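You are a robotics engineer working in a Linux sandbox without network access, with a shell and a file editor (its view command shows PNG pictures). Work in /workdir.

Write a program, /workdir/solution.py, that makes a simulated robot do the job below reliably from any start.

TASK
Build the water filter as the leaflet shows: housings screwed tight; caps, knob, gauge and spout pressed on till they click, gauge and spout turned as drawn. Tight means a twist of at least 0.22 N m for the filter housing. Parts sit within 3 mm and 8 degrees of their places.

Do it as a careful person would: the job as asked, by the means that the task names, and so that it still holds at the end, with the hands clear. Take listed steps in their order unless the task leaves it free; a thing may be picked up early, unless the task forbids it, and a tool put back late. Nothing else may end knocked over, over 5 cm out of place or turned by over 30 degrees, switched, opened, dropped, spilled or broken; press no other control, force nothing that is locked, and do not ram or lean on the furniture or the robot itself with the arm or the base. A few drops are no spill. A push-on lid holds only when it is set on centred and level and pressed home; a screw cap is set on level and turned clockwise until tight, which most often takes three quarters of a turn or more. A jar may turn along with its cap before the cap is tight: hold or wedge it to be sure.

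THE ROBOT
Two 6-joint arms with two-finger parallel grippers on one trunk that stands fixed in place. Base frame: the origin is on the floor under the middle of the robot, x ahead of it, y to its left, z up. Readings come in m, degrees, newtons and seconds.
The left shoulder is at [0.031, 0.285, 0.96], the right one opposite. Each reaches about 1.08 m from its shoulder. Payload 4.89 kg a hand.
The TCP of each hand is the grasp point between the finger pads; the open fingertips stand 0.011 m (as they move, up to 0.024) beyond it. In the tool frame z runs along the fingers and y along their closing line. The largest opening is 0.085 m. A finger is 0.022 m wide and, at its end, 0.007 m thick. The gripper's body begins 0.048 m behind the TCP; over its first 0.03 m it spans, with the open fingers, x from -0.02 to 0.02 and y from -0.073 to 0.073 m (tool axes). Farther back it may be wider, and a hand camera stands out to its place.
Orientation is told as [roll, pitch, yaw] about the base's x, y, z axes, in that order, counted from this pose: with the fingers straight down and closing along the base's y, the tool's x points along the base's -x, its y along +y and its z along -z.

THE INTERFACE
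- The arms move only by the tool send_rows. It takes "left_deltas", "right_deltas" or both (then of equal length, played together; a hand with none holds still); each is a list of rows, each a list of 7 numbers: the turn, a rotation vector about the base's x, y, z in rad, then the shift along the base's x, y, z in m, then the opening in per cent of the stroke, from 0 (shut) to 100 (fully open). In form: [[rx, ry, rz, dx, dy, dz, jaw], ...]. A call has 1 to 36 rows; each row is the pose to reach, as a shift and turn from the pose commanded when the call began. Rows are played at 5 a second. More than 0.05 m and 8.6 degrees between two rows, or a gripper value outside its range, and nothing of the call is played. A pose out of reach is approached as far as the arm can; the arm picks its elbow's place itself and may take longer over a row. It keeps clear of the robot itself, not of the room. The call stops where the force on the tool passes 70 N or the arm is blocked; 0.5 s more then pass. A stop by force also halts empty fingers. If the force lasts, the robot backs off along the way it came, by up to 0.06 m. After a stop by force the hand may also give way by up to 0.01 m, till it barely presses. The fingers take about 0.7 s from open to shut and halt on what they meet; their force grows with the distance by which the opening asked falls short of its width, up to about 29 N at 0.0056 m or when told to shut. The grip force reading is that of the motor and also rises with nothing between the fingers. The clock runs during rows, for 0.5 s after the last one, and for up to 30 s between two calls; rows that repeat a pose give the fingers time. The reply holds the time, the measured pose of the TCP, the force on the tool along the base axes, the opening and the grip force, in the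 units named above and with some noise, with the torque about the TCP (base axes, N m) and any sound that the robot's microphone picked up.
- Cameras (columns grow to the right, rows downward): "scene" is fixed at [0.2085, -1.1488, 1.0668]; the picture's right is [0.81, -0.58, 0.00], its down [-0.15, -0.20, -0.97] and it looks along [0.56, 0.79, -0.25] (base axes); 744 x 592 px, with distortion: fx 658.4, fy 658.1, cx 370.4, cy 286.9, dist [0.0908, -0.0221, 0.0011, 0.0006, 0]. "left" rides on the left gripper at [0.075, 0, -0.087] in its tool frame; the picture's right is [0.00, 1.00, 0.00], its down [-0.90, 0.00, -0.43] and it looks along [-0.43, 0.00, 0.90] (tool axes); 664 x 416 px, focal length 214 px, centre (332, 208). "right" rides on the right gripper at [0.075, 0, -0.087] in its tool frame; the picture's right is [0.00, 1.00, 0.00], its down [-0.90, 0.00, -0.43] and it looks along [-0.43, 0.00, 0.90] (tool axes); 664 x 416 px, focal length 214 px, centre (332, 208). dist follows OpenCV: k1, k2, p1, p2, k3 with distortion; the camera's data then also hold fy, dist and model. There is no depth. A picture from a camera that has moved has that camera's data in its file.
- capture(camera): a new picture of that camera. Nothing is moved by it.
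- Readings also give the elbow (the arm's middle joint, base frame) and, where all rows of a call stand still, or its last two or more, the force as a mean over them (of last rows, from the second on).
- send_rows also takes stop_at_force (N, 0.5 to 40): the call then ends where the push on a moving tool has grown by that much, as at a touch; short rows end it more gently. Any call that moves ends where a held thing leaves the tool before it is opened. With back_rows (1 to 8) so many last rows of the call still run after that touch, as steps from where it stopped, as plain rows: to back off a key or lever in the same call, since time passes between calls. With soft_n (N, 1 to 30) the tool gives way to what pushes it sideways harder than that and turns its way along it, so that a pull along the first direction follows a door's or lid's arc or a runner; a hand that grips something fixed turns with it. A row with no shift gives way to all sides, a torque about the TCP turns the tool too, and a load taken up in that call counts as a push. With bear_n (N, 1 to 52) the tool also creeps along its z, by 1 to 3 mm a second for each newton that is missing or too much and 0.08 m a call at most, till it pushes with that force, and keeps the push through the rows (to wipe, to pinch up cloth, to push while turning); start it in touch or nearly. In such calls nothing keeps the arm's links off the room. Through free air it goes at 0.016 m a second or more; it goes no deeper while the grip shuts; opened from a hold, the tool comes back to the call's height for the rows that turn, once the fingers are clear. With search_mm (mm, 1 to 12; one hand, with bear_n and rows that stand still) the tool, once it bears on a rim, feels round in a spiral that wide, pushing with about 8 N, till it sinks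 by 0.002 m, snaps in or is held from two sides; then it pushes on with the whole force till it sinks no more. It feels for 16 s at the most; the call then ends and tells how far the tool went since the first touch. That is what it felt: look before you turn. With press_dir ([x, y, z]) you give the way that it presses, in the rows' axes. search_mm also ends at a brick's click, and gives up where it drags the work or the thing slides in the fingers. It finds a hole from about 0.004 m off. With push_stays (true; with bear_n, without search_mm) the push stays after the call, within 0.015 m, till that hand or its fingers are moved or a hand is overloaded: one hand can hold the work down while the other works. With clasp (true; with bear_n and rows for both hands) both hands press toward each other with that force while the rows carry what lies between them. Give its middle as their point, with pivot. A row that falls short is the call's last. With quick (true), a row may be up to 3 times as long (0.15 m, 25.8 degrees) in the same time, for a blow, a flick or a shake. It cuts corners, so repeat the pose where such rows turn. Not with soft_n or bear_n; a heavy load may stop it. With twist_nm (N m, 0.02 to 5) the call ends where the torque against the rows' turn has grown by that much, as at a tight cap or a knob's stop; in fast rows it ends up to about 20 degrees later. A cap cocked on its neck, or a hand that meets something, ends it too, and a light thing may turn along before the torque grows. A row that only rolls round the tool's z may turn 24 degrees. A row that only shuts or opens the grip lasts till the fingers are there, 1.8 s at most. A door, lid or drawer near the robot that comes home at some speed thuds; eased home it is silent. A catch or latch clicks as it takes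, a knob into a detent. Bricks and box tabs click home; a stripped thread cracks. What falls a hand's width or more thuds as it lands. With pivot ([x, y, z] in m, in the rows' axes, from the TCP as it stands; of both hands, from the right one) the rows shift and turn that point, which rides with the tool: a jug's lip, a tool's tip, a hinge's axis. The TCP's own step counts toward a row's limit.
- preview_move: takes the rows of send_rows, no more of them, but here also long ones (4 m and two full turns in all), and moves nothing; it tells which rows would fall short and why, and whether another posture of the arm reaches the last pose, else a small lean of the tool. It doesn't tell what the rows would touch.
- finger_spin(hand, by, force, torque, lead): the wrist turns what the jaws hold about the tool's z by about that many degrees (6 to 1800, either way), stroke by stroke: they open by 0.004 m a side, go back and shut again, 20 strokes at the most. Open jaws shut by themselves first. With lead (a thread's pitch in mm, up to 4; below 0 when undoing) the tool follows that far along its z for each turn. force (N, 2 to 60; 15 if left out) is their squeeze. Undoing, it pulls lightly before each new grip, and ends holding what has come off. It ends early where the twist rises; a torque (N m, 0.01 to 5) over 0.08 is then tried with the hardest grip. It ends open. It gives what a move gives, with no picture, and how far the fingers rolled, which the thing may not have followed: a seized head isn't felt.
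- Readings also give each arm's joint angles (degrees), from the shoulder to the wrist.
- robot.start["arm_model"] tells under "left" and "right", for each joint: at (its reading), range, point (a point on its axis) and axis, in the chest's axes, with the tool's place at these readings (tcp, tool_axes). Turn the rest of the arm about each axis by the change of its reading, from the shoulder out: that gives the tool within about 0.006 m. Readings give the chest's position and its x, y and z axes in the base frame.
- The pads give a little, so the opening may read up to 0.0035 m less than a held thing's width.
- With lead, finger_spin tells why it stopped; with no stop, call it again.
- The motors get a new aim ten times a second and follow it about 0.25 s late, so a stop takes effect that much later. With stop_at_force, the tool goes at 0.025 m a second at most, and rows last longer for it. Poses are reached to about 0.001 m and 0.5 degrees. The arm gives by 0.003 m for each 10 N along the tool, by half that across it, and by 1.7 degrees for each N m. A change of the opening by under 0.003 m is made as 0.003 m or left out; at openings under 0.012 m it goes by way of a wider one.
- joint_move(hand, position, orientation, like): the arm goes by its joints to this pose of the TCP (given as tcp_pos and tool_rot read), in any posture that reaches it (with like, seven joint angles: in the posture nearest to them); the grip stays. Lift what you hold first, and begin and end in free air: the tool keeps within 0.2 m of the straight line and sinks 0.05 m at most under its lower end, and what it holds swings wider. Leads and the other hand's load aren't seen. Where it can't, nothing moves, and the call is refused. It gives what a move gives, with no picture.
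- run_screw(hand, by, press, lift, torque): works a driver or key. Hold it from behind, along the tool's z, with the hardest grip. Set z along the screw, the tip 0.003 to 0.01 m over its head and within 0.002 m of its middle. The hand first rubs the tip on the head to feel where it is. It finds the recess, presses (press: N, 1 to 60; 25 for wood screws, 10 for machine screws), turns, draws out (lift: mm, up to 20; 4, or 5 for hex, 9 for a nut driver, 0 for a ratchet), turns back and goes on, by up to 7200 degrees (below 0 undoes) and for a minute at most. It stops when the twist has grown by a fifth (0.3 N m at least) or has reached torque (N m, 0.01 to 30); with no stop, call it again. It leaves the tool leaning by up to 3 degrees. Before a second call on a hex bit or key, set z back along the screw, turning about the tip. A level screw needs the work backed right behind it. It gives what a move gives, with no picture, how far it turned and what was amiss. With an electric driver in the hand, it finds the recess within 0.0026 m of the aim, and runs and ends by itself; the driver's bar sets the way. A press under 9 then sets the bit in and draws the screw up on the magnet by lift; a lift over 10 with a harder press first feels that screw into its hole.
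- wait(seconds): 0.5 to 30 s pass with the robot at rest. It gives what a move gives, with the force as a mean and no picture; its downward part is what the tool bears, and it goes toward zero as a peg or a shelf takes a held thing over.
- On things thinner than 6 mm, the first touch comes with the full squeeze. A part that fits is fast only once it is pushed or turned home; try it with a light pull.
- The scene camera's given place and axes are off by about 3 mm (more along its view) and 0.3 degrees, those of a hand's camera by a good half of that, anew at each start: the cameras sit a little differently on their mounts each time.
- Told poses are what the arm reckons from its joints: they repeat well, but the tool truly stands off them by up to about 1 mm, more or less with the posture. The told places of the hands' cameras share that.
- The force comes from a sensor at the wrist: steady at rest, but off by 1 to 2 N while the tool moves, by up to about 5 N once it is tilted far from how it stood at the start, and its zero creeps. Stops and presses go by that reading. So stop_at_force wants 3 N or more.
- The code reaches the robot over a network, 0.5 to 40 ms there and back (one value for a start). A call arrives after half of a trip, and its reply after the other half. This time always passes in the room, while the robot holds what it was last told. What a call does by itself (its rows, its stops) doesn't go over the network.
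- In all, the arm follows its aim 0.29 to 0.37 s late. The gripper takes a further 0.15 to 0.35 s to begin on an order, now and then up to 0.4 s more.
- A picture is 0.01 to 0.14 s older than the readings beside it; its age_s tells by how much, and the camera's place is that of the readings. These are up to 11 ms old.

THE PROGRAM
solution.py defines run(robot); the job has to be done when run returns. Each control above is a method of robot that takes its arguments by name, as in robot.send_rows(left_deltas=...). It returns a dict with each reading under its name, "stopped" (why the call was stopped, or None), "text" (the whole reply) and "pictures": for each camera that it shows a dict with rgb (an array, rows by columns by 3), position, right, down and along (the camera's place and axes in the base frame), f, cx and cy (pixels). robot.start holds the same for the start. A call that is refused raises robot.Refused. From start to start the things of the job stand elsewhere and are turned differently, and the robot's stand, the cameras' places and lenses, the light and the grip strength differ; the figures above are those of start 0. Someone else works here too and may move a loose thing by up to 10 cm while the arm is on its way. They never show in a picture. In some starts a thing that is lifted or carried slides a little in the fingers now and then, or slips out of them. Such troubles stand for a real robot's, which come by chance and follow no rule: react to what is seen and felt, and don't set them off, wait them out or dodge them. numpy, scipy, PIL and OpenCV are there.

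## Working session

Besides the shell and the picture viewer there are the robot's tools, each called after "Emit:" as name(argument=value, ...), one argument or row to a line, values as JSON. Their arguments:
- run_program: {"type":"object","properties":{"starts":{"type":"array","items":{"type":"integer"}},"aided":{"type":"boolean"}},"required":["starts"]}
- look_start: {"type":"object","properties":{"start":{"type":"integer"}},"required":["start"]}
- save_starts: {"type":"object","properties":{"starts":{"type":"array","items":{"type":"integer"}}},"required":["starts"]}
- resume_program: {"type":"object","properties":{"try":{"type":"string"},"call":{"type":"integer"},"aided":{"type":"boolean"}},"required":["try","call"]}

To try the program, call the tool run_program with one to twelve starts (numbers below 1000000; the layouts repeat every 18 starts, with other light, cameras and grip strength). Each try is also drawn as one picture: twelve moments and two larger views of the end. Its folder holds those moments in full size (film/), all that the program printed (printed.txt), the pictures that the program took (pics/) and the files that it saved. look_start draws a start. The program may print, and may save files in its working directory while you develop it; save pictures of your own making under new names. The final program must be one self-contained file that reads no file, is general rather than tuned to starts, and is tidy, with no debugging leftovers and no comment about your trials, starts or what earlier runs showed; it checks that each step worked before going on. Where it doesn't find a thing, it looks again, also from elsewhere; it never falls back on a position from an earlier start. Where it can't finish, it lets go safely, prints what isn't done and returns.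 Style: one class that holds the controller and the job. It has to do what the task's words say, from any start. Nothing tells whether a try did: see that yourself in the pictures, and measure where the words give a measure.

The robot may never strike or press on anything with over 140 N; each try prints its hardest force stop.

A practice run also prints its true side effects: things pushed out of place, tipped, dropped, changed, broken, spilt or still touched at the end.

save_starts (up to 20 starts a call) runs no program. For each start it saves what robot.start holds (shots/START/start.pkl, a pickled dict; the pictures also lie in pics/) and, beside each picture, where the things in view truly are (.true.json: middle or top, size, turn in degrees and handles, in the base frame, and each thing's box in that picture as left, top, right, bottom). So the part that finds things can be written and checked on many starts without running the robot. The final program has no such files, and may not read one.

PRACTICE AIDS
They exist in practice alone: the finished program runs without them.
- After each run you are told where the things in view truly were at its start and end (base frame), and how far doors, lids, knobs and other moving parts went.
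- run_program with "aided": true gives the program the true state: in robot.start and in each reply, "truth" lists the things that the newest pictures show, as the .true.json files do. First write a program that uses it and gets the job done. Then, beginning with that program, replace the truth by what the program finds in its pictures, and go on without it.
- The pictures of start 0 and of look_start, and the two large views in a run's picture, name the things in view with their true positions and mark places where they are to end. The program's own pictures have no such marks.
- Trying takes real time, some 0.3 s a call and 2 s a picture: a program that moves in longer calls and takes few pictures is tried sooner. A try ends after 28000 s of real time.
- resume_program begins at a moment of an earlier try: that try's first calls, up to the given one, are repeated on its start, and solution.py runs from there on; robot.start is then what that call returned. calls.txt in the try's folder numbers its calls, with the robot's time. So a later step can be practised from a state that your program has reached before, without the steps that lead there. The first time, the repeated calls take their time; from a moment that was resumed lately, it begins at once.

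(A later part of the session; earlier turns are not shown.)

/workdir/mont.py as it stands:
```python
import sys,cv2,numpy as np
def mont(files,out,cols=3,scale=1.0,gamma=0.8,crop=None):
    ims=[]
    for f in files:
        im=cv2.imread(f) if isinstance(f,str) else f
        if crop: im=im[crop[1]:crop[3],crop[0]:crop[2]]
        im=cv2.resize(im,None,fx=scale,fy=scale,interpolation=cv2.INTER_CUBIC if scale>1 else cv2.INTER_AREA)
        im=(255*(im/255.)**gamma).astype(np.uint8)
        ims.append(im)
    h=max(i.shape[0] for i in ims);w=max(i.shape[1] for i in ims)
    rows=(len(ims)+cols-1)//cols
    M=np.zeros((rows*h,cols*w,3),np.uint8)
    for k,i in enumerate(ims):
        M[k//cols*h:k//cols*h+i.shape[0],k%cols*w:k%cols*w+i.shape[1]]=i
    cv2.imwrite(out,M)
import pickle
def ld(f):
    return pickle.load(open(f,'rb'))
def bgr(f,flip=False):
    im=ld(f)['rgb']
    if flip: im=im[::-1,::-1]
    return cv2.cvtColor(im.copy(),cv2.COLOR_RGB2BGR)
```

Emit:
run_program(
  starts=[1012,1014,1016,1018,1020,1022,1008,1009,1010,1011,1024,1025],
  aided=false,
)

```text
start 1012: the program ran to its end; ended at 1137 s after 531 calls; force stops 0; side effects: none; picture: runs/024_start1012/film.png
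truly, at the start (base frame, m): water filter base middle [0.73, -0.102, 0.736], turned -90.0 degrees; seal ring middle [0.62, -0.519, 0.728], turned -3.0 degrees; sediment cartridge middle [0.668, 0.24, 0.764], turned 180.0 degrees; centring ring middle [0.6, 0.326, 0.724], turned 180.0 degrees; seal ring middle [0.625, -0.433, 0.728], turned -3.0 degrees; carbon cartridge middle [0.668, 0.154, 0.764], turned 180.0 degrees; centring ring middle [0.6, 0.24, 0.724], turned 180.0 degrees; seal ring middle [0.629, -0.348, 0.728], turned -3.0 degrees; mineral cartridge middle [0.668, 0.326, 0.764], turned 180.0 degrees; centring ring middle [0.6, 0.154, 0.724], turned 180.0 degrees; drip tray middle [0.768, -0.451, 0.73], turned -3.0 degrees; drip grid middle [0.697, -0.564, 0.736], turned 78.0 degrees; filter housing middle [0.748, 0.326, 0.771], turned 180.0 degrees; drain cap middle [0.696, -0.442, 0.727], turned -3.0 degrees; filter housing middle [0.748, 0.24, 0.771], turned 180.0 degrees; drain cap middle [0.709, -0.668, 0.719], turned 40.0 degrees
truly, at the end (base frame, m): water filter base middle [0.729, -0.101, 0.736], turned -90.0 degrees; seal ring middle [0.756, -0.124, 0.74], turned 91.0 degrees; sediment cartridge middle [0.758, 0.039, 0.783], turned 180.0 degrees; centring ring middle [0.758, 0.039, 0.821], turned 180.0 degrees; seal ring middle [0.757, -0.043, 0.74], turned 88.0 degrees; carbon cartridge middle [0.758, -0.044, 0.783], turned -180.0 degrees; centring ring middle [0.757, -0.043, 0.821], turned 180.0 degrees; seal ring middle [0.757, 0.039, 0.74], turned -89.0 degrees; mineral cartridge middle [0.758, -0.125, 0.783], turned -180.0 degrees; centring ring middle [0.757, -0.125, 0.821], turned -180.0 degrees; drip tray middle [0.7, -0.236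, 0.749], turned -90.0 degrees; drip grid middle [0.7, -0.235, 0.759], turned 90.0 degrees; filter housing middle [0.757, 0.039, 0.795], turned 174.0 degrees; drain cap middle [0.687, 0.039, 0.747], turned -81.0 degrees; filter housing middle [0.757, -0.043, 0.795], turned -157.0 degrees; drain cap middle [0.687, -0.043, 0.747], turned 77.0 degrees
The water filter is built.

start 1014: the program ran to its end; ended at 1207 s after 566 calls; force stops 0; side effects: none; picture: runs/024_start1014/film.png
truly, at the start (base frame, m): water filter base middle [0.798, -0.061, 0.736], turned -93.0 degrees; seal ring middle [0.708, -0.476, 0.728], turned 0.0 degrees; sediment cartridge middle [0.763, 0.289, 0.764], turned -176.0 degrees; centring ring middle [0.689, 0.37, 0.724], turned -176.0 degrees; seal ring middle [0.708, -0.39, 0.728], turned 0.0 degrees; carbon cartridge middle [0.769, 0.203, 0.764], turned -176.0 degrees; centring ring middle [0.695, 0.284, 0.724], turned -176.0 degrees; seal ring middle [0.708, -0.304, 0.728], turned 0.0 degrees; mineral cartridge middle [0.757, 0.375, 0.764], turned -176.0 degrees; centring ring middle [0.701, 0.199, 0.724], turned -176.0 degrees; drip tray middle [0.852, -0.4, 0.73], turned 0.0 degrees; drip grid middle [0.812, -0.604, 0.727], turned -154.0 degrees; filter housing middle [0.837, 0.38, 0.771], turned -176.0 degrees; drain cap middle [0.78, -0.395, 0.727], turned 0.0 degrees; filter housing middle [0.843, 0.294, 0.771], turned -176.0 degrees; drain cap middle [0.875, -0.574, 0.719], turned -84.0 degrees
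truly, at the end (base frame, m): water filter base middle [0.797, -0.061, 0.736], turned -93.0 degrees; seal ring middle [0.824, -0.085, 0.74], turned -93.0 degrees; sediment cartridge middle [0.832, 0.078, 0.783], turned 180.0 degrees; centring ring middle [0.831, 0.077, 0.821], turned -179.0 degrees; seal ring middle [0.827, -0.003, 0.74], turned -92.0 degrees; carbon cartridge middle [0.827, -0.005, 0.783], turned -179.0 degrees; centring ring middle [0.827, -0.004, 0.821], turned -179.0 degrees; seal ring middle [0.831, 0.078, 0.74], turned -26.0 degrees; mineral cartridge middle [0.824, -0.086, 0.783], turned -178.0 degrees; centring ring middle [0.823, -0.085, 0.821], turned -178.0 degrees; drip tray middle [0.762, -0.194, 0.749], turned -93.0 degrees; drip grid middle [0.762, -0.195, 0.759], turned -93.0 degrees; filter housing middle [0.831, 0.078, 0.795], turned 174.0 degrees; drain cap middle [0.761, 0.081, 0.747], turned -12.0 degrees; filter housing middle [0.827, -0.004, 0.795], turned -155.0 degrees; drain cap middle [0.757, -0.001, 0.747], turned -46.0 degrees
The water filter is built.

start 1016: the program ran to its end; ended at 1161 s after 545 calls; force stops 0; side effects: none; picture: runs/024_start1016/film.png
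truly, at the start (base frame, m): water filter base middle [0.682, -0.106, 0.736], turned -95.0 degrees; seal ring middle [0.601, -0.525, 0.728], turned 1.0 degrees; sediment cartridge middle [0.661, 0.263, 0.764], turned -174.0 degrees; centring ring middle [0.585, 0.341, 0.724], turned -174.0 degrees; seal ring middle [0.6, -0.439, 0.728], turned 1.0 degrees; carbon cartridge middle [0.671, 0.177, 0.764], turned -174.0 degrees; centring ring middle [0.594, 0.256, 0.724], turned -174.0 degrees; seal ring middle [0.599, -0.353, 0.728], turned 1.0 degrees; mineral cartridge middle [0.652, 0.348, 0.764], turned -174.0 degrees; centring ring middle [0.603, 0.17, 0.724], turned -174.0 degrees; drip tray middle [0.744, -0.448, 0.73], turned 1.0 degrees; drip grid middle [0.736, -0.62, 0.727], turned 116.0 degrees; filter housing middle [0.732, 0.357, 0.771], turned -174.0 degrees; drain cap middle [0.672, -0.443, 0.727], turned 1.0 degrees; filter housing middle [0.741, 0.272, 0.771], turned -174.0 degrees; drain cap middle [0.617, -0.603, 0.719], turned -108.0 degrees
truly, at the end (base frame, m): water filter base middle [0.685, -0.105, 0.736], turned -96.0 degrees; seal ring middle [0.71, -0.133, 0.74], turned 94.0 degrees; sediment cartridge middle [0.727, 0.031, 0.783], turned -169.0 degrees; centring ring middle [0.727, 0.031, 0.821], turned -169.0 degrees; seal ring middle [0.719, -0.051, 0.74], turned 96.0 degrees; carbon cartridge middle [0.719, -0.051, 0.783], turned -169.0 degrees; centring ring middle [0.719, -0.05, 0.821], turned -169.0 degrees; seal ring middle [0.726, 0.032, 0.74], turned 94.0 degrees; mineral cartridge middle [0.711, -0.132, 0.783], turned -169.0 degrees; centring ring middle [0.711, -0.133, 0.821], turned -169.0 degrees; drip tray middle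 [0.643, -0.237, 0.749], turned -96.0 degrees; drip grid middle [0.644, -0.238, 0.759], turned 84.0 degrees; filter housing middle [0.726, 0.031, 0.795], turned -176.0 degrees; drain cap middle [0.657, 0.038, 0.747], turned -14.0 degrees; filter housing middle [0.718, -0.051, 0.795], turned -156.0 degrees; drain cap middle [0.649, -0.044, 0.747], turned -38.0 degrees
The water filter is built.

start 1018: the program ran to its end; ended at 1214 s after 563 calls; force stops 0; side effects: none; picture: runs/024_start1018/film.png
truly, at the start (base frame, m): water filter base middle [0.696, 0.0, 0.736], turned -84.0 degrees; seal ring middle [0.621, -0.422, 0.728], turned -1.0 degrees; sediment cartridge middle [0.653, 0.355, 0.764], turned 177.0 degrees; centring ring middle [0.59, 0.445, 0.724], turned 177.0 degrees; seal ring middle [0.623, -0.336, 0.728], turned -1.0 degrees; carbon cartridge middle [0.648, 0.269, 0.764], turned 177.0 degrees; centring ring middle [0.585, 0.359, 0.724], turned 177.0 degrees; seal ring middle [0.625, -0.25, 0.728], turned -1.0 degrees; mineral cartridge middle [0.658, 0.441, 0.764], turned 177.0 degrees; centring ring middle [0.58, 0.273, 0.724], turned 177.0 degrees; drip tray middle [0.767, -0.349, 0.73], turned -1.0 degrees; drip grid middle [0.73, -0.427, 0.736], turned -171.0 degrees; filter housing middle [0.738, 0.436, 0.771], turned 177.0 degrees; drain cap middle [0.695, -0.343, 0.727], turned -1.0 degrees; filter housing middle [0.733, 0.35, 0.771], turned 177.0 degrees; drain cap middle [0.68, -0.542, 0.719], turned -155.0 degrees
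truly, at the end (base frame, m): water filter base middle [0.695, 0.001, 0.736], turned -84.0 degrees; seal ring middle [0.726, -0.021, 0.74], turned -93.0 degrees; sediment cartridge middle [0.707, 0.143, 0.783], turned 173.0 degrees; centring ring middle [0.707, 0.143, 0.821], turned 173.0 degrees; seal ring middle [0.717, 0.062, 0.74], turned -93.0 degrees; carbon cartridge middle [0.717, 0.061, 0.783], turned 173.0 degrees; centring ring middle [0.717, 0.061, 0.821], turned 172.0 degrees; seal ring middle [0.707, 0.142, 0.74], turned -92.0 degrees; mineral cartridge middle [0.726, -0.02, 0.783], turned 173.0 degrees; centring ring middle [0.726, -0.021, 0.821], turned 173.0 degrees; drip tray middle [0.681, -0.137, 0.749], turned -83.0 degrees; drip grid middle [0.681, -0.136, 0.759], turned -83.0 degrees; filter housing middle [0.707, 0.143, 0.795], turned 166.0 degrees; drain cap middle [0.638, 0.135, 0.747], turned -73.0 degrees; filter housing middle [0.717, 0.061, 0.795], turned 147.0 degrees; drain cap middle [0.647, 0.054, 0.747], turned 172.0 degrees
housing 3: the fingers did not close on it.
housing 3: the fingers did not close on it.
The water filter is built.

start 1020: the program ran to its end; ended at 1147 s after 544 calls; force stops 0; side effects: none; picture: runs/024_start1020/film.png
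truly, at the start (base frame, m): water filter base middle [0.69, -0.001, 0.736], turned -94.0 degrees; seal ring middle [0.608, -0.426, 0.728], turned 0.0 degrees; sediment cartridge middle [0.669, 0.332, 0.764], turned 179.0 degrees; centring ring middle [0.603, 0.419, 0.724], turned 179.0 degrees; seal ring middle [0.608, -0.34, 0.728], turned 0.0 degrees; carbon cartridge middle [0.668, 0.246, 0.764], turned 179.0 degrees; centring ring middle [0.601, 0.333, 0.724], turned 179.0 degrees; seal ring middle [0.608, -0.254, 0.728], turned 0.0 degrees; mineral cartridge middle [0.671, 0.418, 0.764], turned 179.0 degrees; centring ring middle [0.6, 0.248, 0.724], turned 179.0 degrees; drip tray middle [0.752, -0.35, 0.73], turned 0.0 degrees; drip grid middle [0.713, -0.571, 0.727], turned -123.0 degrees; filter housing middle [0.751, 0.416, 0.771], turned 179.0 degrees; drain cap middle [0.68, -0.345, 0.727], turned 0.0 degrees; filter housing middle [0.749, 0.33, 0.771], turned 179.0 degrees; drain cap middle [0.68, -0.507, 0.719], turned 44.0 degrees
truly, at the end (base frame, m): water filter base middle [0.691, 0.0, 0.736], turned -95.0 degrees; seal ring middle [0.717, -0.027, 0.74], turned -86.0 degrees; sediment cartridge middle [0.731, 0.137, 0.783], turned 174.0 degrees; centring ring middle [0.731, 0.137, 0.821], turned -176.0 degrees; seal ring middle [0.723, 0.055, 0.74], turned -85.0 degrees; carbon cartridge middle [0.724, 0.056, 0.783], turned 174.0 degrees; centring ring middle [0.724, 0.056, 0.821], turned -176.0 degrees; seal ring middle [0.73, 0.137, 0.74], turned -85.0 degrees; mineral cartridge middle [0.718, -0.027, 0.783], turned 174.0 degrees; centring ring middle [0.718, -0.026, 0.821], turned -176.0 degrees; drip tray middle [0.651, -0.133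, 0.749], turned -4.0 degrees; drip grid middle [0.652, -0.132, 0.759], turned -94.0 degrees; filter housing middle [0.73, 0.137, 0.795], turned 166.0 degrees; drain cap middle [0.661, 0.143, 0.747], turned -14.0 degrees; filter housing middle [0.724, 0.055, 0.795], turned -162.0 degrees; drain cap middle [0.654, 0.061, 0.747], turned 74.0 degrees
drip tray: it is no longer where it was.
The water filter is built.

start 1022: the program ran to its end; ended at 562 s after 240 calls; force stops 0; side effects: none; picture: runs/024_start1022/film.png
truly, at the start (base frame, m): water filter base middle [0.755, -0.086, 0.736], turned -90.0 degrees; seal ring middle [0.636, -0.503, 0.728], turned -3.0 degrees; sediment cartridge middle [0.707, 0.254, 0.764], turned 174.0 degrees; centring ring middle [0.648, 0.347, 0.724], turned 174.0 degrees; seal ring middle [0.641, -0.417, 0.728], turned -3.0 degrees; carbon cartridge middle [0.698, 0.169, 0.764], turned 174.0 degrees; centring ring middle [0.639, 0.261, 0.724], turned 174.0 degrees; seal ring middle [0.645, -0.331, 0.728], turned -3.0 degrees; mineral cartridge middle [0.715, 0.34, 0.764], turned 174.0 degrees; centring ring middle [0.631, 0.176, 0.724], turned 174.0 degrees; drip tray middle [0.784, -0.434, 0.73], turned -3.0 degrees; drip grid middle [0.726, -0.623, 0.727], turned -2.0 degrees; filter housing middle [0.795, 0.332, 0.771], turned 174.0 degrees; drain cap middle [0.712, -0.426, 0.727], turned -3.0 degrees; filter housing middle [0.786, 0.247, 0.771], turned 174.0 degrees; drain cap middle [0.652, -0.595, 0.719], turned 100.0 degrees
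truly, at the end (base frame, m): water filter base middle [0.755, -0.086, 0.736], turned -90.0 degrees; seal ring middle [0.636, -0.503, 0.728], turned -3.0 degrees; sediment cartridge middle [0.707, 0.254, 0.764], turned 174.0 degrees; centring ring middle [0.648, 0.347, 0.724], turned 174.0 degrees; seal ring middle [0.769, -0.097, 0.753], turned -101.0 degrees; carbon cartridge middle [0.698, 0.169, 0.764], turned 174.0 degrees; centring ring middle [0.639, 0.261, 0.724], turned 174.0 degrees; seal ring middle [0.784, 0.054, 0.74], turned -91.0 degrees; mineral cartridge middle [0.715, 0.34, 0.764], turned 174.0 degrees; centring ring middle [0.631, 0.176, 0.724], turned 174.0 degrees; drip tray middle [0.784, -0.434, 0.73], turned -3.0 degrees; drip grid middle [0.726, -0.623, 0.727], turned -2.0 degrees; filter housing middle [0.795, 0.332, 0.771], turned 174.0 degrees; drain cap middle [0.712, -0.426, 0.727], turned -3.0 degrees; filter housing middle [0.786, 0.247, 0.771], turned 174.0 degrees; drain cap middle [0.652, -0.595, 0.719], turned 100.0 degrees
seal 2: it slipped out of the fingers.
seal 2: it slipped out of the fingers.
seal 2: there is no way to grip it.
seal 2: there is no way to grip it.
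seal 2: there is no way to grip it.
seal 2: there is no way to grip it.
seal 2: there is no way to grip it.
seal 2: there is no way to grip it.
seal 2: there is no way to grip it.
seal 2: there is no way to grip it.
seal 2: there is no way to grip it.
seal 2: there is no way to grip it.
seal 2: there is no way to grip it.
seal 2: there is no way to grip it.
Stopped: the seal 2 could not be fitted.
Not done: seal 2, seal 3, sediment cartridge, carbon cartridge, mineral cartridge, centring ring 1, centring ring 2, centring ring 3, housing 1, housing 2, housing 3, white cap, black cap, blue cap, gauge, knob, drip tray, drip grid, spout.

start 1008: the program ran to its end; ended at 1171 s after 536 calls; force stops 0; side effects: none; picture: runs/024_start1008/film.png
truly, at the start (base frame, m): water filter base middle [0.767, -0.091, 0.736], turned -93.0 degrees; seal ring middle [0.681, -0.522, 0.728], turned 5.0 degrees; sediment cartridge middle [0.695, 0.246, 0.764], turned -179.0 degrees; centring ring middle [0.626, 0.331, 0.724], turned -179.0 degrees; seal ring middle [0.674, -0.436, 0.728], turned 5.0 degrees; carbon cartridge middle [0.697, 0.16, 0.764], turned -179.0 degrees; centring ring middle [0.627, 0.245, 0.724], turned -179.0 degrees; seal ring middle [0.667, -0.35, 0.728], turned 5.0 degrees; mineral cartridge middle [0.694, 0.332, 0.764], turned -179.0 degrees; centring ring middle [0.629, 0.159, 0.724], turned -179.0 degrees; drip tray middle [0.818, -0.434, 0.73], turned 5.0 degrees; drip grid middle [0.732, -0.636, 0.727], turned -147.0 degrees; filter housing middle [0.774, 0.333, 0.771], turned -179.0 degrees; drain cap middle [0.746, -0.435, 0.727], turned 5.0 degrees; filter housing middle [0.775, 0.247, 0.771], turned -179.0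 degrees; drain cap middle [0.647, -0.594, 0.719], turned -175.0 degrees
truly, at the end (base frame, m): water filter base middle [0.767, -0.091, 0.736], turned -93.0 degrees; seal ring middle [0.795, -0.117, 0.74], turned 82.0 degrees; sediment cartridge middle [0.802, 0.047, 0.783], turned 177.0 degrees; centring ring middle [0.802, 0.047, 0.821], turned 177.0 degrees; seal ring middle [0.799, -0.035, 0.74], turned 83.0 degrees; carbon cartridge middle [0.799, -0.035, 0.783], turned 177.0 degrees; centring ring middle [0.799, -0.035, 0.821], turned 178.0 degrees; seal ring middle [0.804, 0.047, 0.74], turned 85.0 degrees; mineral cartridge middle [0.794, -0.116, 0.783], turned 178.0 degrees; centring ring middle [0.795, -0.116, 0.821], turned 178.0 degrees; drip tray middle [0.732, -0.224, 0.749], turned -93.0 degrees; drip grid middle [0.732, -0.224, 0.759], turned -93.0 degrees; filter housing middle [0.803, 0.047, 0.795], turned 171.0 degrees; drain cap middle [0.733, 0.051, 0.747], turned -7.0 degrees; filter housing middle [0.798, -0.035, 0.795], turned -159.0 degrees; drain cap middle [0.728, -0.031, 0.747], turned -139.0 degrees
The water filter is built.

start 1009: the program ran to its end; ended at 1486 s after 705 calls; force stops 0; side effects: none; picture: runs/024_start1009/film.png
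truly, at the start (base frame, m): water filter base middle [0.689, -0.156, 0.736], turned -92.0 degrees; seal ring middle [0.608, -0.576, 0.728], turned 0.0 degrees; sediment cartridge middle [0.653, 0.18, 0.764], turned -177.0 degrees; centring ring middle [0.58, 0.262, 0.724], turned -177.0 degrees; seal ring middle [0.608, -0.49, 0.728], turned 0.0 degrees; carbon cartridge middle [0.657, 0.094, 0.764], turned -177.0 degrees; centring ring middle [0.585, 0.177, 0.724], turned -177.0 degrees; seal ring middle [0.608, -0.404, 0.728], turned 0.0 degrees; mineral cartridge middle [0.648, 0.266, 0.764], turned -177.0 degrees; centring ring middle [0.589, 0.091, 0.724], turned -177.0 degrees; drip tray middle [0.752, -0.5, 0.73], turned 0.0 degrees; drip grid middle [0.77, -0.663, 0.727], turned -108.0 degrees; filter housing middle [0.728, 0.27, 0.771], turned -177.0 degrees; drain cap middle [0.68, -0.495, 0.727], turned 0.0 degrees; filter housing middle [0.732, 0.184, 0.771], turned -177.0 degrees; drain cap middle [0.688, -0.656, 0.719], turned 21.0 degrees
truly, at the end (base frame, m): water filter base middle [0.689, -0.156, 0.736], turned -93.0 degrees; seal ring middle [0.715, -0.18, 0.74], turned -95.0 degrees; sediment cartridge middle [0.723, -0.018, 0.783], turned -180.0 degrees; centring ring middle [0.723, -0.019, 0.821], turned -180.0 degrees; seal ring middle [0.719, -0.1, 0.74], turned -93.0 degrees; carbon cartridge middle [0.72, -0.1, 0.783], turned -179.0 degrees; centring ring middle [0.72, -0.099, 0.821], turned -179.0 degrees; seal ring middle [0.723, -0.017, 0.74], turned -92.0 degrees; mineral cartridge middle [0.716, -0.181, 0.783], turned -179.0 degrees; centring ring middle [0.716, -0.182, 0.821], turned -179.0 degrees; drip tray middle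 [0.654, -0.289, 0.749], turned -93.0 degrees; drip grid middle [0.655, -0.29, 0.759], turned -92.0 degrees; filter housing middle [0.723, -0.018, 0.795], turned 174.0 degrees; drain cap middle [0.653, -0.015, 0.747], turned -12.0 degrees; filter housing middle [0.719, -0.1, 0.795], turned -156.0 degrees; drain cap middle [0.649, -0.097, 0.747], turned 60.0 degrees
drip grid: it does not go home.
The water filter is built.

start 1010: the program ran to its end; ended at 1169 s after 559 calls; force stops 0; side effects: none; picture: runs/024_start1010/film.png
truly, at the start (base frame, m): water filter base middle [0.864, -0.106, 0.736], turned -92.0 degrees; seal ring middle [0.758, -0.526, 0.728], turned 0.0 degrees; sediment cartridge middle [0.815, 0.257, 0.764], turned 179.0 degrees; centring ring middle [0.748, 0.344, 0.724], turned 179.0 degrees; seal ring middle [0.758, -0.44, 0.728], turned 0.0 degrees; carbon cartridge middle [0.814, 0.171, 0.764], turned 179.0 degrees; centring ring middle [0.747, 0.258, 0.724], turned 179.0 degrees; seal ring middle [0.758, -0.354, 0.728], turned 0.0 degrees; mineral cartridge middle [0.816, 0.343, 0.764], turned 179.0 degrees; centring ring middle [0.746, 0.172, 0.724], turned 179.0 degrees; drip tray middle [0.902, -0.45, 0.73], turned 0.0 degrees; drip grid middle [0.847, -0.564, 0.736], turned -94.0 degrees; filter housing middle [0.896, 0.342, 0.771], turned 179.0 degrees; drain cap middle [0.83, -0.445, 0.727], turned 0.0 degrees; filter housing middle [0.895, 0.256, 0.771], turned 179.0 degrees; drain cap middle [0.791, -0.628, 0.719], turned 172.0 degrees
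truly, at the end (base frame, m): water filter base middle [0.863, -0.105, 0.736], turned -93.0 degrees; seal ring middle [0.89, -0.13, 0.74], turned -93.0 degrees; sediment cartridge middle [0.898, 0.033, 0.783], turned 177.0 degrees; centring ring middle [0.898, 0.033, 0.821], turned 177.0 degrees; seal ring middle [0.893, -0.048, 0.74], turned -43.0 degrees; carbon cartridge middle [0.894, -0.049, 0.783], turned 177.0 degrees; centring ring middle [0.894, -0.049, 0.821], turned 176.0 degrees; seal ring middle [0.898, 0.034, 0.74], turned -58.0 degrees; mineral cartridge middle [0.89, -0.131, 0.783], turned 167.0 degrees; centring ring middle [0.89, -0.131, 0.821], turned 176.0 degrees; drip tray middle [0.828, -0.239, 0.749], turned -93.0 degrees; drip grid middle [0.829, -0.239, 0.759], turned -93.0 degrees; filter housing middle [0.897, 0.033, 0.795], turned 160.0 degrees; drain cap middle [0.827, 0.036, 0.747], turned -11.0 degrees; filter housing middle [0.894, -0.049, 0.795], turned 130.0 degrees; drain cap middle [0.824, -0.046, 0.747], turned -150.0 degrees
The water filter is built.

start 1011: the program ran to its end; ended at 1147 s after 562 calls; force stops 0; side effects: none; picture: runs/024_start1011/film.png
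truly, at the start (base frame, m): water filter base middle [0.76, -0.05, 0.736], turned -90.0 degrees; seal ring middle [0.659, -0.47, 0.728], turned -2.0 degrees; sediment cartridge middle [0.697, 0.319, 0.764], turned 179.0 degrees; centring ring middle [0.63, 0.406, 0.724], turned 179.0 degrees; seal ring middle [0.663, -0.384, 0.728], turned -2.0 degrees; carbon cartridge middle [0.695, 0.233, 0.764], turned 179.0 degrees; centring ring middle [0.629, 0.32, 0.724], turned 179.0 degrees; seal ring middle [0.667, -0.298, 0.728], turned -2.0 degrees; mineral cartridge middle [0.698, 0.405, 0.764], turned 179.0 degrees; centring ring middle [0.627, 0.234, 0.724], turned 179.0 degrees; drip tray middle [0.806, -0.4, 0.73], turned -2.0 degrees; drip grid middle [0.822, -0.508, 0.737], turned 26.0 degrees; filter housing middle [0.778, 0.403, 0.771], turned 179.0 degrees; drain cap middle [0.735, -0.392, 0.727], turned -2.0 degrees; filter housing middle [0.777, 0.317, 0.771], turned 179.0 degrees; drain cap middle [0.778, -0.615, 0.719], turned 73.0 degrees
truly, at the end (base frame, m): water filter base middle [0.76, -0.05, 0.736], turned -90.0 degrees; seal ring middle [0.788, -0.073, 0.74], turned -93.0 degrees; sediment cartridge middle [0.789, 0.09, 0.783], turned 179.0 degrees; centring ring middle [0.789, 0.09, 0.821], turned 179.0 degrees; seal ring middle [0.789, 0.007, 0.74], turned -29.0 degrees; carbon cartridge middle [0.789, 0.008, 0.783], turned 179.0 degrees; centring ring middle [0.789, 0.008, 0.821], turned 179.0 degrees; seal ring middle [0.787, 0.091, 0.74], turned -91.0 degrees; mineral cartridge middle [0.789, -0.074, 0.783], turned 178.0 degrees; centring ring middle [0.788, -0.074, 0.821], turned 179.0 degrees; drip tray middle [0.731, -0.185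, 0.749], turned -90.0 degrees; drip grid middle [0.731, -0.186, 0.759], turned 89.0 degrees; filter housing middle [0.788, 0.09, 0.795], turned 173.0 degrees; drain cap middle [0.718, 0.09, 0.747], turned -79.0 degrees; filter housing middle [0.788, 0.008, 0.795], turned -158.0 degrees; drain cap middle [0.718, 0.008, 0.747], turned 33.0 degrees
seal 2: it slipped out of the fingers.
The water filter is built.

start 1024: the program ran to its end; ended at 1337 s after 623 calls; force stops 0; side effects: none; picture: runs/024_start1024/film.png
truly, at the start (base frame, m): water filter base middle [0.812, -0.109, 0.736], turned -87.0 degrees; seal ring middle [0.708, -0.526, 0.728], turned 0.0 degrees; sediment cartridge middle [0.758, 0.242, 0.764], turned 176.0 degrees; centring ring middle [0.697, 0.333, 0.724], turned 176.0 degrees; seal ring middle [0.708, -0.44, 0.728], turned 0.0 degrees; carbon cartridge middle [0.752, 0.156, 0.764], turned 176.0 degrees; centring ring middle [0.69, 0.247, 0.724], turned 176.0 degrees; seal ring middle [0.708, -0.354, 0.728], turned 0.0 degrees; mineral cartridge middle [0.765, 0.328, 0.764], turned 176.0 degrees; centring ring middle [0.684, 0.161, 0.724], turned 176.0 degrees; drip tray middle [0.852, -0.45, 0.73], turned 0.0 degrees; drip grid middle [0.75, -0.616, 0.727], turned 44.0 degrees; filter housing middle [0.844, 0.322, 0.771], turned 176.0 degrees; drain cap middle [0.78, -0.445, 0.727], turned 0.0 degrees; filter housing middle [0.838, 0.236, 0.771], turned 176.0 degrees; drain cap middle [0.858, -0.62, 0.719], turned 12.0 degrees
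truly, at the end (base frame, m): water filter base middle [0.812, -0.108, 0.736], turned -87.0 degrees; seal ring middle [0.842, -0.13, 0.74], turned -86.0 degrees; sediment cartridge middle [0.834, 0.033, 0.783], turned 179.0 degrees; centring ring middle [0.834, 0.032, 0.821], turned 179.0 degrees; seal ring middle [0.837, -0.048, 0.74], turned -88.0 degrees; carbon cartridge middle [0.837, -0.049, 0.783], turned 174.0 degrees; centring ring middle [0.838, -0.049, 0.821], turned 178.0 degrees; seal ring middle [0.833, 0.032, 0.74], turned -78.0 degrees; mineral cartridge middle [0.842, -0.131, 0.783], turned 169.0 degrees; centring ring middle [0.842, -0.131, 0.821], turned 179.0 degrees; drip tray middle [0.791, -0.245, 0.749], turned -87.0 degrees; drip grid middle [0.791, -0.244, 0.759], turned 93.0 degrees; filter housing middle [0.837, -0.049, 0.795], turned 112.0 degrees; drain cap middle [0.763, 0.029, 0.747], turned -87.0 degrees; filter housing middle [0.833, 0.033, 0.795], turned 171.0 degrees; drain cap middle [0.767, -0.053, 0.747], turned 40.0 degrees
housing 1: it slipped out of the fingers.
The water filter is built.

start 1025: the program ran to its end; ended at 1311 s after 589 calls; force stops 0; side effects: none; picture: runs/024_start1025/film.png
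truly, at the start (base frame, m): water filter base middle [0.701, -0.012, 0.736], turned -91.0 degrees; seal ring middle [0.628, -0.432, 0.728], turned -1.0 degrees; sediment cartridge middle [0.649, 0.356, 0.764], turned -178.0 degrees; centring ring middle [0.578, 0.44, 0.724], turned -178.0 degrees; seal ring middle [0.629, -0.346, 0.728], turned -1.0 degrees; carbon cartridge middle [0.651, 0.27, 0.764], turned -178.0 degrees; centring ring middle [0.581, 0.354, 0.724], turned -178.0 degrees; seal ring middle [0.63, -0.26, 0.728], turned -1.0 degrees; mineral cartridge middle [0.646, 0.442, 0.764], turned -178.0 degrees; centring ring middle [0.583, 0.268, 0.724], turned -178.0 degrees; drip tray middle [0.773, -0.358, 0.73], turned -1.0 degrees; drip grid middle [0.759, -0.5, 0.732], turned -12.0 degrees; filter housing middle [0.726, 0.444, 0.771], turned -178.0 degrees; drain cap middle [0.701, -0.352, 0.727], turned -1.0 degrees; filter housing middle [0.729, 0.358, 0.771], turned -178.0 degrees; drain cap middle [0.546, -0.37, 0.719], turned 149.0 degrees
truly, at the end (base frame, m): water filter base middle [0.701, -0.011, 0.736], turned -91.0 degrees; seal ring middle [0.729, -0.036, 0.74], turned -90.0 degrees; sediment cartridge middle [0.73, 0.128, 0.783], turned 180.0 degrees; centring ring middle [0.73, 0.128, 0.821], turned -179.0 degrees; seal ring middle [0.73, 0.046, 0.74], turned -92.0 degrees; carbon cartridge middle [0.729, 0.046, 0.783], turned -179.0 degrees; centring ring middle [0.729, 0.047, 0.821], turned -179.0 degrees; seal ring middle [0.731, 0.127, 0.74], turned -90.0 degrees; mineral cartridge middle [0.728, -0.036, 0.783], turned -179.0 degrees; centring ring middle [0.729, -0.035, 0.821], turned -179.0 degrees; drip tray middle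 [0.67, -0.146, 0.749], turned -91.0 degrees; drip grid middle [0.67, -0.145, 0.759], turned -91.0 degrees; filter housing middle [0.73, 0.128, 0.795], turned 175.0 degrees; drain cap middle [0.66, 0.129, 0.747], turned 0.0 degrees; filter housing middle [0.729, 0.046, 0.795], turned -156.0 degrees; drain cap middle [0.659, 0.047, 0.747], turned -175.0 degrees
The water filter is built.
```

```bash
cd /workdir && cp -r src src_024 && cat sh2.sh && sed -n '/== seal 2/,$p' runs/024_start1022/log.txt | head -90 | cut -c1-200; ls runs/024_start1022 | head -80
```

```text
#!/bin/bash
# sh2.sh run t0 t1 [width]
awk -v a=$2 -v b=$3 '$1+0>=a && $1+0<=b && $1 ~ /\./' /workdir/runs/$1/log.txt | grep -v "in hand\|ways\|base edges\|  other \|stopped in row\|seat off\| base \[\|stroke\|tighten\| width \|identified\|== " | awk '{$2="";print}' | sed 's/  */ /g; s/np.float64//g; s/\.0,/,/g; s/\.0\]/]/g' | cut -c1-${4:-125}
  97.3    17 == seal 2
 105.6    17    sight1 0.74 [ 640.7 -415.3  728.5] tilt 0.0 yaw -0.0 
 105.6    18    plan right cost 5.2 lean 0 yaw 90 -> 0 [-24.6   0.   24.1] gaps 3 5
 110.8    18    sight2 0.81 [ 640.4 -415.5  728.5] tilt 0.0 yaw -0.0 
 115.4    18    width 0.0069 [-0.1  0.7  0.3]
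 120.5    18    * None stopped in row 16 (right hand): the held thing left the tool; the comm
 120.5    18 SETBACK it slipped out of the fingers
 120.5    18 == seal 2
 128.6    18       base edges 591 0.60
 128.6    18    base [0.1 0.1] 0.60 [755.3 -84.9 736. ] tilt 0.0 yaw -90.0 
 144.1    19    search seal 2 [(0.79, 30, [760.0, -99.0, 752.0])]
 162.1    19    identified [(0.59, 28), (0.59, 28), (0.59, 28), (0.58, 27), (0.34, 39), (0.23, 0), (0.21, 61), (0.21, 57)]
 162.1    19    sight3 0.88 [760.  -98.8 752.4] tilt 27.6 yaw 152.4 
 162.1    20    plan right cost 10.7 lean 15 yaw 144 -> 10 [ 4.3 24.2 21.8] gaps 2 2
 166.1    20    sight4 0.89 [759.9 -98.8 752.4] tilt 27.6 yaw 152.3 
 171.8    20    width 0.0064 [0.2 0.1 0.6]
 177.1    20    * None stopped in row 12 (right hand): the held thing left the tool; the comm
 177.1    20 SETBACK it slipped out of the fingers
 177.1    20 == seal 2
 187.9    20       base edges 591 0.61
 187.9    20    base [-0.   0.2] 0.61 [755.3 -84.7 736. ] tilt 0.0 yaw -90.0 
 203.3    21    search seal 2 [(0.57, 0, [772.0, -97.0, 740.0])]
 221.1    21    identified [(0.59, 27), (0.59, 27), (0.59, 27), (0.56, 26), (0.27, 43), (0.25, 46), (0.2, 0), (0.18, 74)]
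 221.1    21    sight3 0.86 [769.2 -96.3 752.7] tilt 27.1 yaw 124.0 
 221.1    23 SETBACK there is no way to grip it
 221.1    23 == seal 2
 234.5    23       base edges 592 0.60
 234.5    23    base [ 0.  -0.1] 0.60 [755.3 -84.8 736. ] tilt 0.0 yaw -90.0 
 251.5    24    identified [(0.63, 27), (0.63, 27), (0.63, 27), (0.63, 27), (0.31, 40), (0.28, 43), (0.24, 0), (0.2, 72)]
 251.5    24    sight3 0.88 [768.9 -96.4 752.4] tilt 26.7 yaw 148.9 
 251.5    25 SETBACK there is no way to grip it
 251.5    25 == seal 2
 264.6    26       base edges 591 0.61
 264.6    26    base [0.2 0. ] 0.61 [755.5 -84.7 736. ] tilt 0.0 yaw -90.0 
 281.6    26    identified [(0.6, 27), (0.59, 27), (0.59, 25), (0.59, 25), (0.31, 40), (0.26, 44), (0.23, 0), (0.21, 72)]
 281.6    26    sight3 0.89 [769.  -96.5 752.4] tilt 27.0 yaw 124.6 
 281.6    28 SETBACK there is no way to grip it
 281.6    28 == seal 2
 294.6    28       base edges 591 0.61
 294.6    28    base [-0.3 -0. ] 0.61 [755.3 -84.8 736. ] tilt 0.0 yaw -90.0 
 311.6    29    identified [(0.6, 25), (0.6, 24), (0.59, 24), (0.59, 27), (0.31, 41), (0.29, 43), (0.24, 0), (0.2, 72)]
 311.6    29    sight3 0.87 [769.2 -96.8 752. ] tilt 24.9 yaw 143.7 
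 311.6    30 SETBACK there is no way to grip it
 311.6    30 == seal 2
 324.6    30       base edges 591 0.60
 324.6    30    base [-0.1 -0.2] 0.60 [755.2 -85.  736. ] tilt 0.0 yaw -90.0 
 341.6    31    identified [(0.63, 27), (0.62, 27), (0.62, 27), (0.62, 27), (0.31, 40), (0.28, 43), (0.22, 0), (0.2, 73)]
 341.6    31    sight3 0.88 [768.8 -96.5 752.5] tilt 27.2 yaw 124.3 
 341.6    32 SETBACK there is no way to grip it
 341.6    32 == seal 2
 354.7    33       base edges 591 0.60
 354.7    33    base [0.3 0.2] 0.60 [755.5 -84.8 736. ] tilt 0.0 yaw -90.1 
 371.7    33    identified [(0.62, 27), (0.62, 27), (0.62, 27), (0.62, 27), (0.3, 40), (0.26, 45), (0.23, 58), (0.23, 0)]
 371.7    33    sight3 0.88 [768.9 -96.4 752.4] tilt 26.9 yaw 124.0 
 371.7    35 SETBACK there is no way to grip it
 371.7    35 == seal 2
 385.0    35       base edges 591 0.61
 385.0    35    base [-0.2  0.1] 0.61 [755.3 -84.7 736. ] tilt 0.0 yaw -90.1 
 402.0    36    identified [(0.61, 27), (0.61, 27), (0.6, 26), (0.6, 26), (0.3, 40), (0.27, 44), (0.26, 0), (0.21, 58)]
 402.0    36    sight3 0.88 [768.9 -96.3 752.5] tilt 26.8 yaw 124.4 
 402.0    37 SETBACK there is no way to grip it
 402.0    37 == seal 2
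 415.1    37       base edges 591 0.61
 415.1    37    base [ 0.1 -0. ] 0.61 [755.4 -84.7 736. ] tilt 0.0 yaw -90.0 
 432.1    38    identified [(0.61, 26), (0.61, 27), (0.61, 26), (0.61, 27), (0.3, 40), (0.27, 43), (0.23, 0), (0.21, 72)]
 432.1    38    sight3 0.88 [769.1 -96.5 752.3] tilt 25.9 yaw 108.5 
 432.1    40 SETBACK there is no way to grip it
 432.1    40 == seal 2
 445.3    40       base edges 591 0.61
 445.3    40    base [ 0.1 -0. ] 0.61 [755.4 -84.7 736. ] tilt 0.0 yaw -90.1 
 462.3    41    identified [(0.6, 27), (0.6, 27), (0.59, 24), (0.59, 24), (0.3, 41), (0.27, 43), (0.24, 0), (0.23, 58)]
 462.3    41    sight3 0.88 [769.  -96.3 752.4] tilt 26.9 yaw 123.8 
 462.3    42 SETBACK there is no way to grip it
 462.3    42 == seal 2
 475.7    43       base edges 591 0.61
 475.7    43    base [-0.2 -0. ] 0.61 [755.3 -84.8 736. ] tilt 0.0 yaw -90.0 
 492.7    43    identified [(0.61, 27), (0.61, 27), (0.61, 27), (0.61, 27), (0.3, 40), (0.25, 44), (0.23, 58), (0.23, 0)]
 492.7    43    sight3 0.88 [768.8 -96.4 752.2] tilt 27.1 yaw 144.1 
 492.7    45 SETBACK there is no way to grip it
 492.7    45 == seal 2
 505.7    45       base edges 591 0.61
 505.7    45    base [0.1 0.2] 0.61 [755.4 -84.5 736. ] tilt 0.0 yaw -90.1 
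 522.7    46    identified [(0.62, 27), (0.62, 27), (0.62, 27), (0.61, 27), (0.3, 41), (0.28, 43), (0.24, 0), (0.2, 73)]
 522.7    46    sight3 0.88 [769.  -96.5 752.4] tilt 27.1 yaw 124.3 
 522.7    47 SETBACK there is no way to grip it
 522.7    47 == seal 2
 536.1    47       base edges 591 0.62
 536.1    47    base [ 0.  -0.3] 0.62 [755.4 -84.9 736. ] tilt 0.0 yaw -90.0 
 553.1    48    identified [(0.63, 27), (0.63, 27), (0.63, 27), (0.63, 27), (0.29, 41), (0.28, 43), (0.24, 0), (0.23, 58)]
 553.1    48    sight3 0.88 [768.9 -96.3 752.5] tilt 27.0 yaw 124.2 
calls.txt
d_0073.5_seal1_sight1.jpg
d_0078.5_seal1_sight2.jpg
d_0089.8_seal1_held.jpg
d_0091.0_seal1_held.jpg
d_0097.3_seal1_confirm1.jpg
d_0105.6_seal2_sight1.jpg
d_0110.8_seal2_sight2.jpg
d_0162.1_seal2_sight3.jpg
d_0166.1_seal2_sight4.jpg
d_0221.1_seal2_sight3.jpg
d_0251.5_seal2_sight3.jpg
d_0281.6_seal2_sight3.jpg
d_0311.6_seal2_sight3.jpg
d_0341.6_seal2_sight3.jpg
d_0371.7_seal2_sight3.jpg
d_0402.0_seal2_sight3.jpg
d_0432.1_seal2_sight3.jpg
d_0462.3_seal2_sight3.jpg
d_0492.7_seal2_sight3.jpg
d_0522.7_seal2_sight3.jpg
d_0553.1_seal2_sight3.jpg
film
film.png
ground.npy
k_0001.5.pkl
k_0003.4.pkl
k_0005.5.pkl
k_0007.4.pkl
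k_0013.6.pkl
k_0015.7.pkl
k_0018.1.pkl
k_0020.2.pkl
k_0022.7.pkl
k_0027.3.pkl
k_0031.5.pkl
k_0035.6.pkl
k_0045.5.pkl
k_0049.5.pkl
k_0053.6.pkl
k_0073.5.pkl
k_0078.5.pkl
k_0089.8.pkl
k_0091.0.pkl
k_0097.3.pkl
k_0105.6.pkl
k_0110.8.pkl
k_0124.4.pkl
k_0128.6.pkl
k_0135.5.pkl
k_0139.8.pkl
k_0144.1.pkl
k_0148.7.pkl
k_0153.2.pkl
k_0162.1.pkl
k_0166.1.pkl
k_0184.0.pkl
k_0187.9.pkl
k_0194.6.pkl
k_0199.0.pkl
k_0203.3.pkl
k_0207.6.pkl
k_0212.2.pkl
k_0221.1.pkl
k_0230.6.pkl
k_0234.5.pkl
k_0238.0.pkl
k_0242.5.pkl
k_0251.5.pkl
k_0260.7.pkl
k_0264.6.pkl
k_0268.1.pkl
k_0272.6.pkl
k_0281.6.pkl
k_0290.7.pkl
k_0294.6.pkl
k_0298.1.pkl
k_0302.6.pkl
k_0311.6.pkl
k_0320.7.pkl
```

View /workdir/runs/024_start1022/film.png

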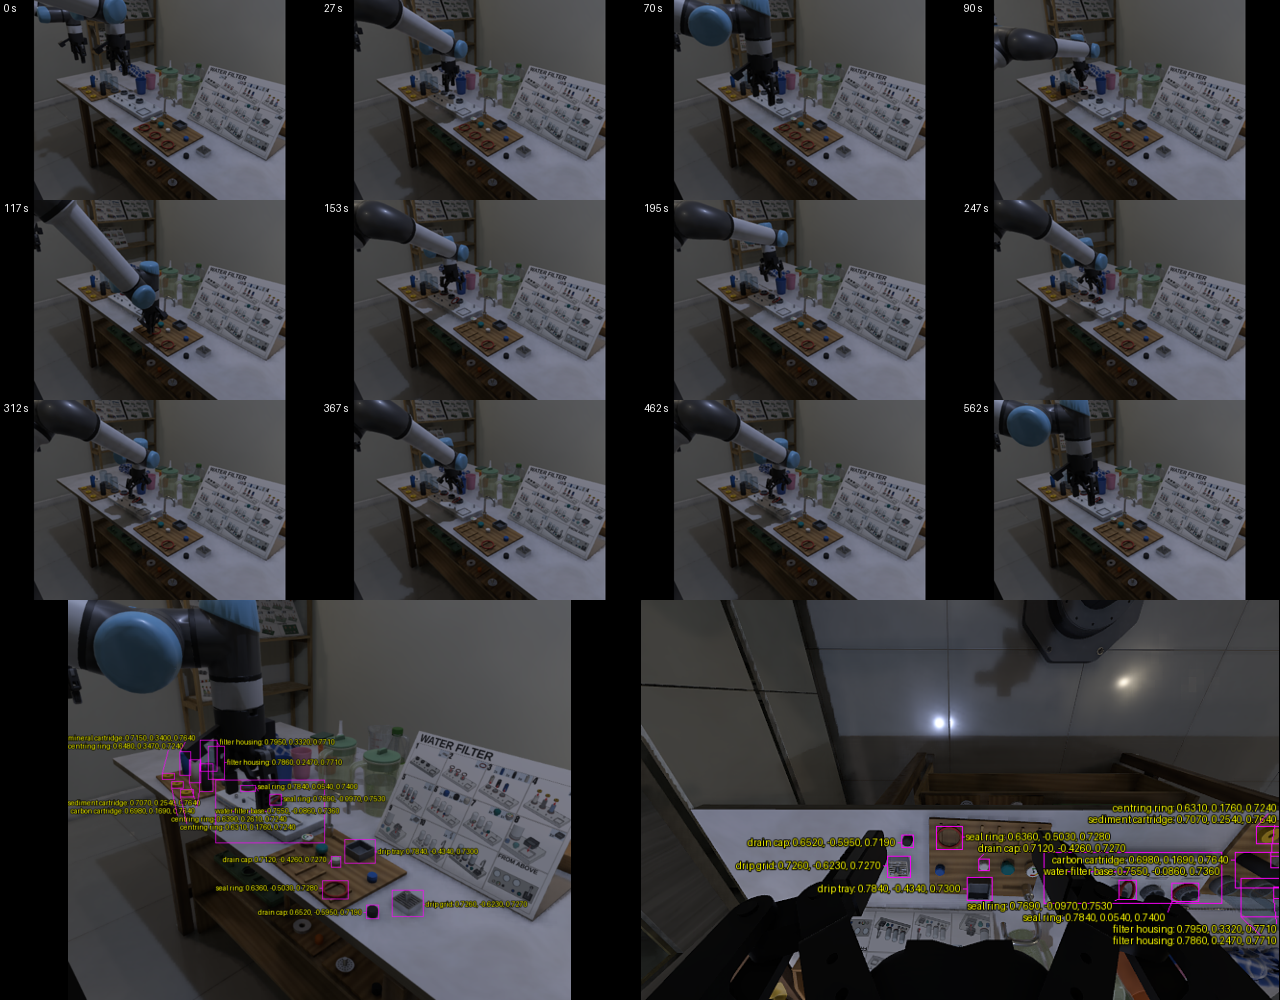

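```bash
cd /workdir && cat H.py | head -60; python3 - <<'EOF'
import cv2,numpy as np
r='/workdir/runs/024_start1022/'
ims=[cv2.imread(r+f) for f in ['d_0162.1_seal2_sight3.jpg','d_0166.1_seal2_sight4.jpg','d_0221.1_seal2_sight3.jpg']]
cv2.imwrite('/workdir/m.png',np.hstack(ims))
EOF
grep -n "" runs/024_start1022/calls.txt | sed -n '55,100p' | cut -c1-170
```

```text
import glob,pickle,sys,os
os.environ.setdefault('OMP_NUM_THREADS','1')
for f in sorted(glob.glob('/workdir/src/*.py')): exec(compile(open(f).read(),f,'exec'))
from mont import mont,ld
np.set_printoptions(precision=2,suppress=True,linewidth=170)
RUNS=sorted(glob.glob('/workdir/runs/015_*'),key=lambda r:int(r.split('start')[1]))
M=ld('/workdir/mounts.pkl')
CAM=np.eye(4);CAM[:3,:3]=np.array([[0,1,0],[-.90096,0,-.43389],[-.43389,0,.90096]]).T;CAM[:3,3]=[.075,0,-.087]
def toolof(p):
    C=np.eye(4);C[:3,:3]=np.array([p['right'],p['down'],p['along']]).T;C[:3,3]=p['position'];return C@inv(CAM)
def V(r,n,h=None):
    p=ld(f'{r}/{n}.pkl');v=make_view(p,toolof(p),.085)
    return remounted(v,M[r[9:]][h]) if h else v
def tr(r,name): return [t for t in ld(r+'/truth.pkl') if name in t['name']]
def draw(v,shapes,scale=4,pad=10):
    im=cv2.resize(cv2.cvtColor((255*(v.rgb/255.)**.6).astype(np.uint8),cv2.COLOR_RGB2BGR),None,fx=scale,fy=scale,interpolation=cv2.INTER_CUBIC);A=[]
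    for S in shapes:
        q,t,s=outline(v,S);A.append(q)
        for a in q[s]: cv2.circle(im,tuple(np.clip(np.round((a+.5)*scale-.5),-9999,9999).astype(int).tolist()),1,(0,255,0),-1)
    if pad is None: return im
    Q=np.vstack(A);lo=np.clip(Q.min(0)-pad,0,None).astype(int)*scale;hi=(Q.max(0)+pad).astype(int)*scale
    return im[lo[1]:hi[1],lo[0]:hi[0]]
import json
def mounts_of(r):
    L=[np.array(l.split('[')[1].split(']')[0].split(),float)[6:] for l in open(r+'/log.txt') if 'calibrate' in l]
    return {'right':L[0],'left':L[1]}
def PV(r,t,w=.085):
    """view of run r taken at about time t"""
    ts=[float(l.split()[1]) for l in open(r+'/calls.txt') if 'capture' in l];k=int(np.argmin(abs(np.array(ts)-t)))
    f=sorted((x for x in glob.glob(r+'/pics/*.png') if '/000_' not in x),key=lambda x:int(x.split('/')[-1].split('_')[0]))[k];p=json.load(open(f[:-3]+'json'));p['rgb']=cv2.imread(f)[...,::-1].copy()
    h='left' if 'left' in f.split('/')[-1] else 'right';T=toolof(p);v=remounted(make_view(p,T,w),mounts_of(r)[h]);v.tool=T;v.hand=h;return v
def crop(v,shapes,c,half=32,scale=6,gamma=.6):
    im=cv2.resize(cv2.cvtColor((255*(v.rgb/255.)**gamma).astype(np.uint8),cv2.COLOR_RGB2BGR),None,fx=scale,fy=scale,interpolation=cv2.INTER_CUBIC)
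    for S in shapes:
        q,t,s=outline(v,S)
        for a in q[s]: cv2.circle(im,tuple(np.clip(np.round((a+.5)*scale-.5),-9999,9999).astype(int).tolist()),1,(0,255,0),-1)
    x,y=(np.clip(project(v,np.array(c)),half,[664-half,416-half])*scale).astype(int);return im[y-half*scale:y+half*scale,x-half*scale:x+half*scale]
def KV(r,t):
    """state and view of run r (name like 019_start0) at time t"""
    r='/workdir/runs/'+r;fs=glob.glob(r+'/k_*.pkl');f=min(fs,key=lambda f:abs(float(f.split('k_')[-1][:-4])-t))
    k=ld(f);v=PV(r,float(f.split('k_')[-1][:-4]),k['width']);return k,v
def times(r,part,tag):
    return [float(f.split('/d_')[-1].split('_')[0]) for f in sorted(glob.glob(f'/workdir/runs/{r}/d_*_{part}_{tag}*.jpg'))]
def BLD(r,k):
    B=FilterBuilder(Record(start={}));B.log=lambda *a:print(*a);B.truth=k['truth']
    for p,q in zip(B.parts,k['parts']): vars(p).update(q)
    for n in ('base','back','homes','rails','hand','mounts'): setattr(B,n,k[n])
    B.ground=np.load(f'/workdir/runs/{r}/ground.npy');B.tops=np.where(B.ground==DECK,TABLE,B.ground);return B
55:55 105.6 s capture
56:56 110.8 s send_rows
57:57 110.8 s capture
58:58 111.9 s send_rows
59:59 113.8 s send_rows
60:60 115.4 s send_rows
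61:61 116.9 s send_rows
62:62 120.5 s send_rows
63:63 122.6 s send_rows
64:64 124.4 s send_rows
65:65 124.4 s capture
66:66 128.6 s send_rows
67:67 128.6 s capture
68:68 135.5 s send_rows
69:69 135.5 s capture
70:70 139.8 s send_rows
71:71 139.8 s capture
72:72 144.1 s send_rows
73:73 144.2 s capture
74:74 148.7 s send_rows
75:75 148.7 s capture
76:76 153.2 s send_rows
77:77 153.2 s capture
78:78 157.7 s send_rows
79:79 162.1 s send_rows
80:80 162.1 s capture
81:81 166.1 s send_rows
82:82 166.1 s capture
83:83 167.2 s send_rows
84:84 170.1 s send_rows
85:85 171.8 s send_rows
86:86 173.2 s send_rows
87:87 174.3 s send_rows
88:88 177.1 s send_rows
89:89 179.1 s send_rows
90:90 184.0 s send_rows
91:91 184.0 s capture
92:92 187.9 s send_rows
93:93 187.9 s capture
94:94 194.6 s send_rows
95:95 194.6 s capture
96:96 199.0 s send_rows
97:97 199.0 s capture
98:98 203.3 s send_rows
99:99 203.3 s capture
100:100 207.6 s send_rows
```

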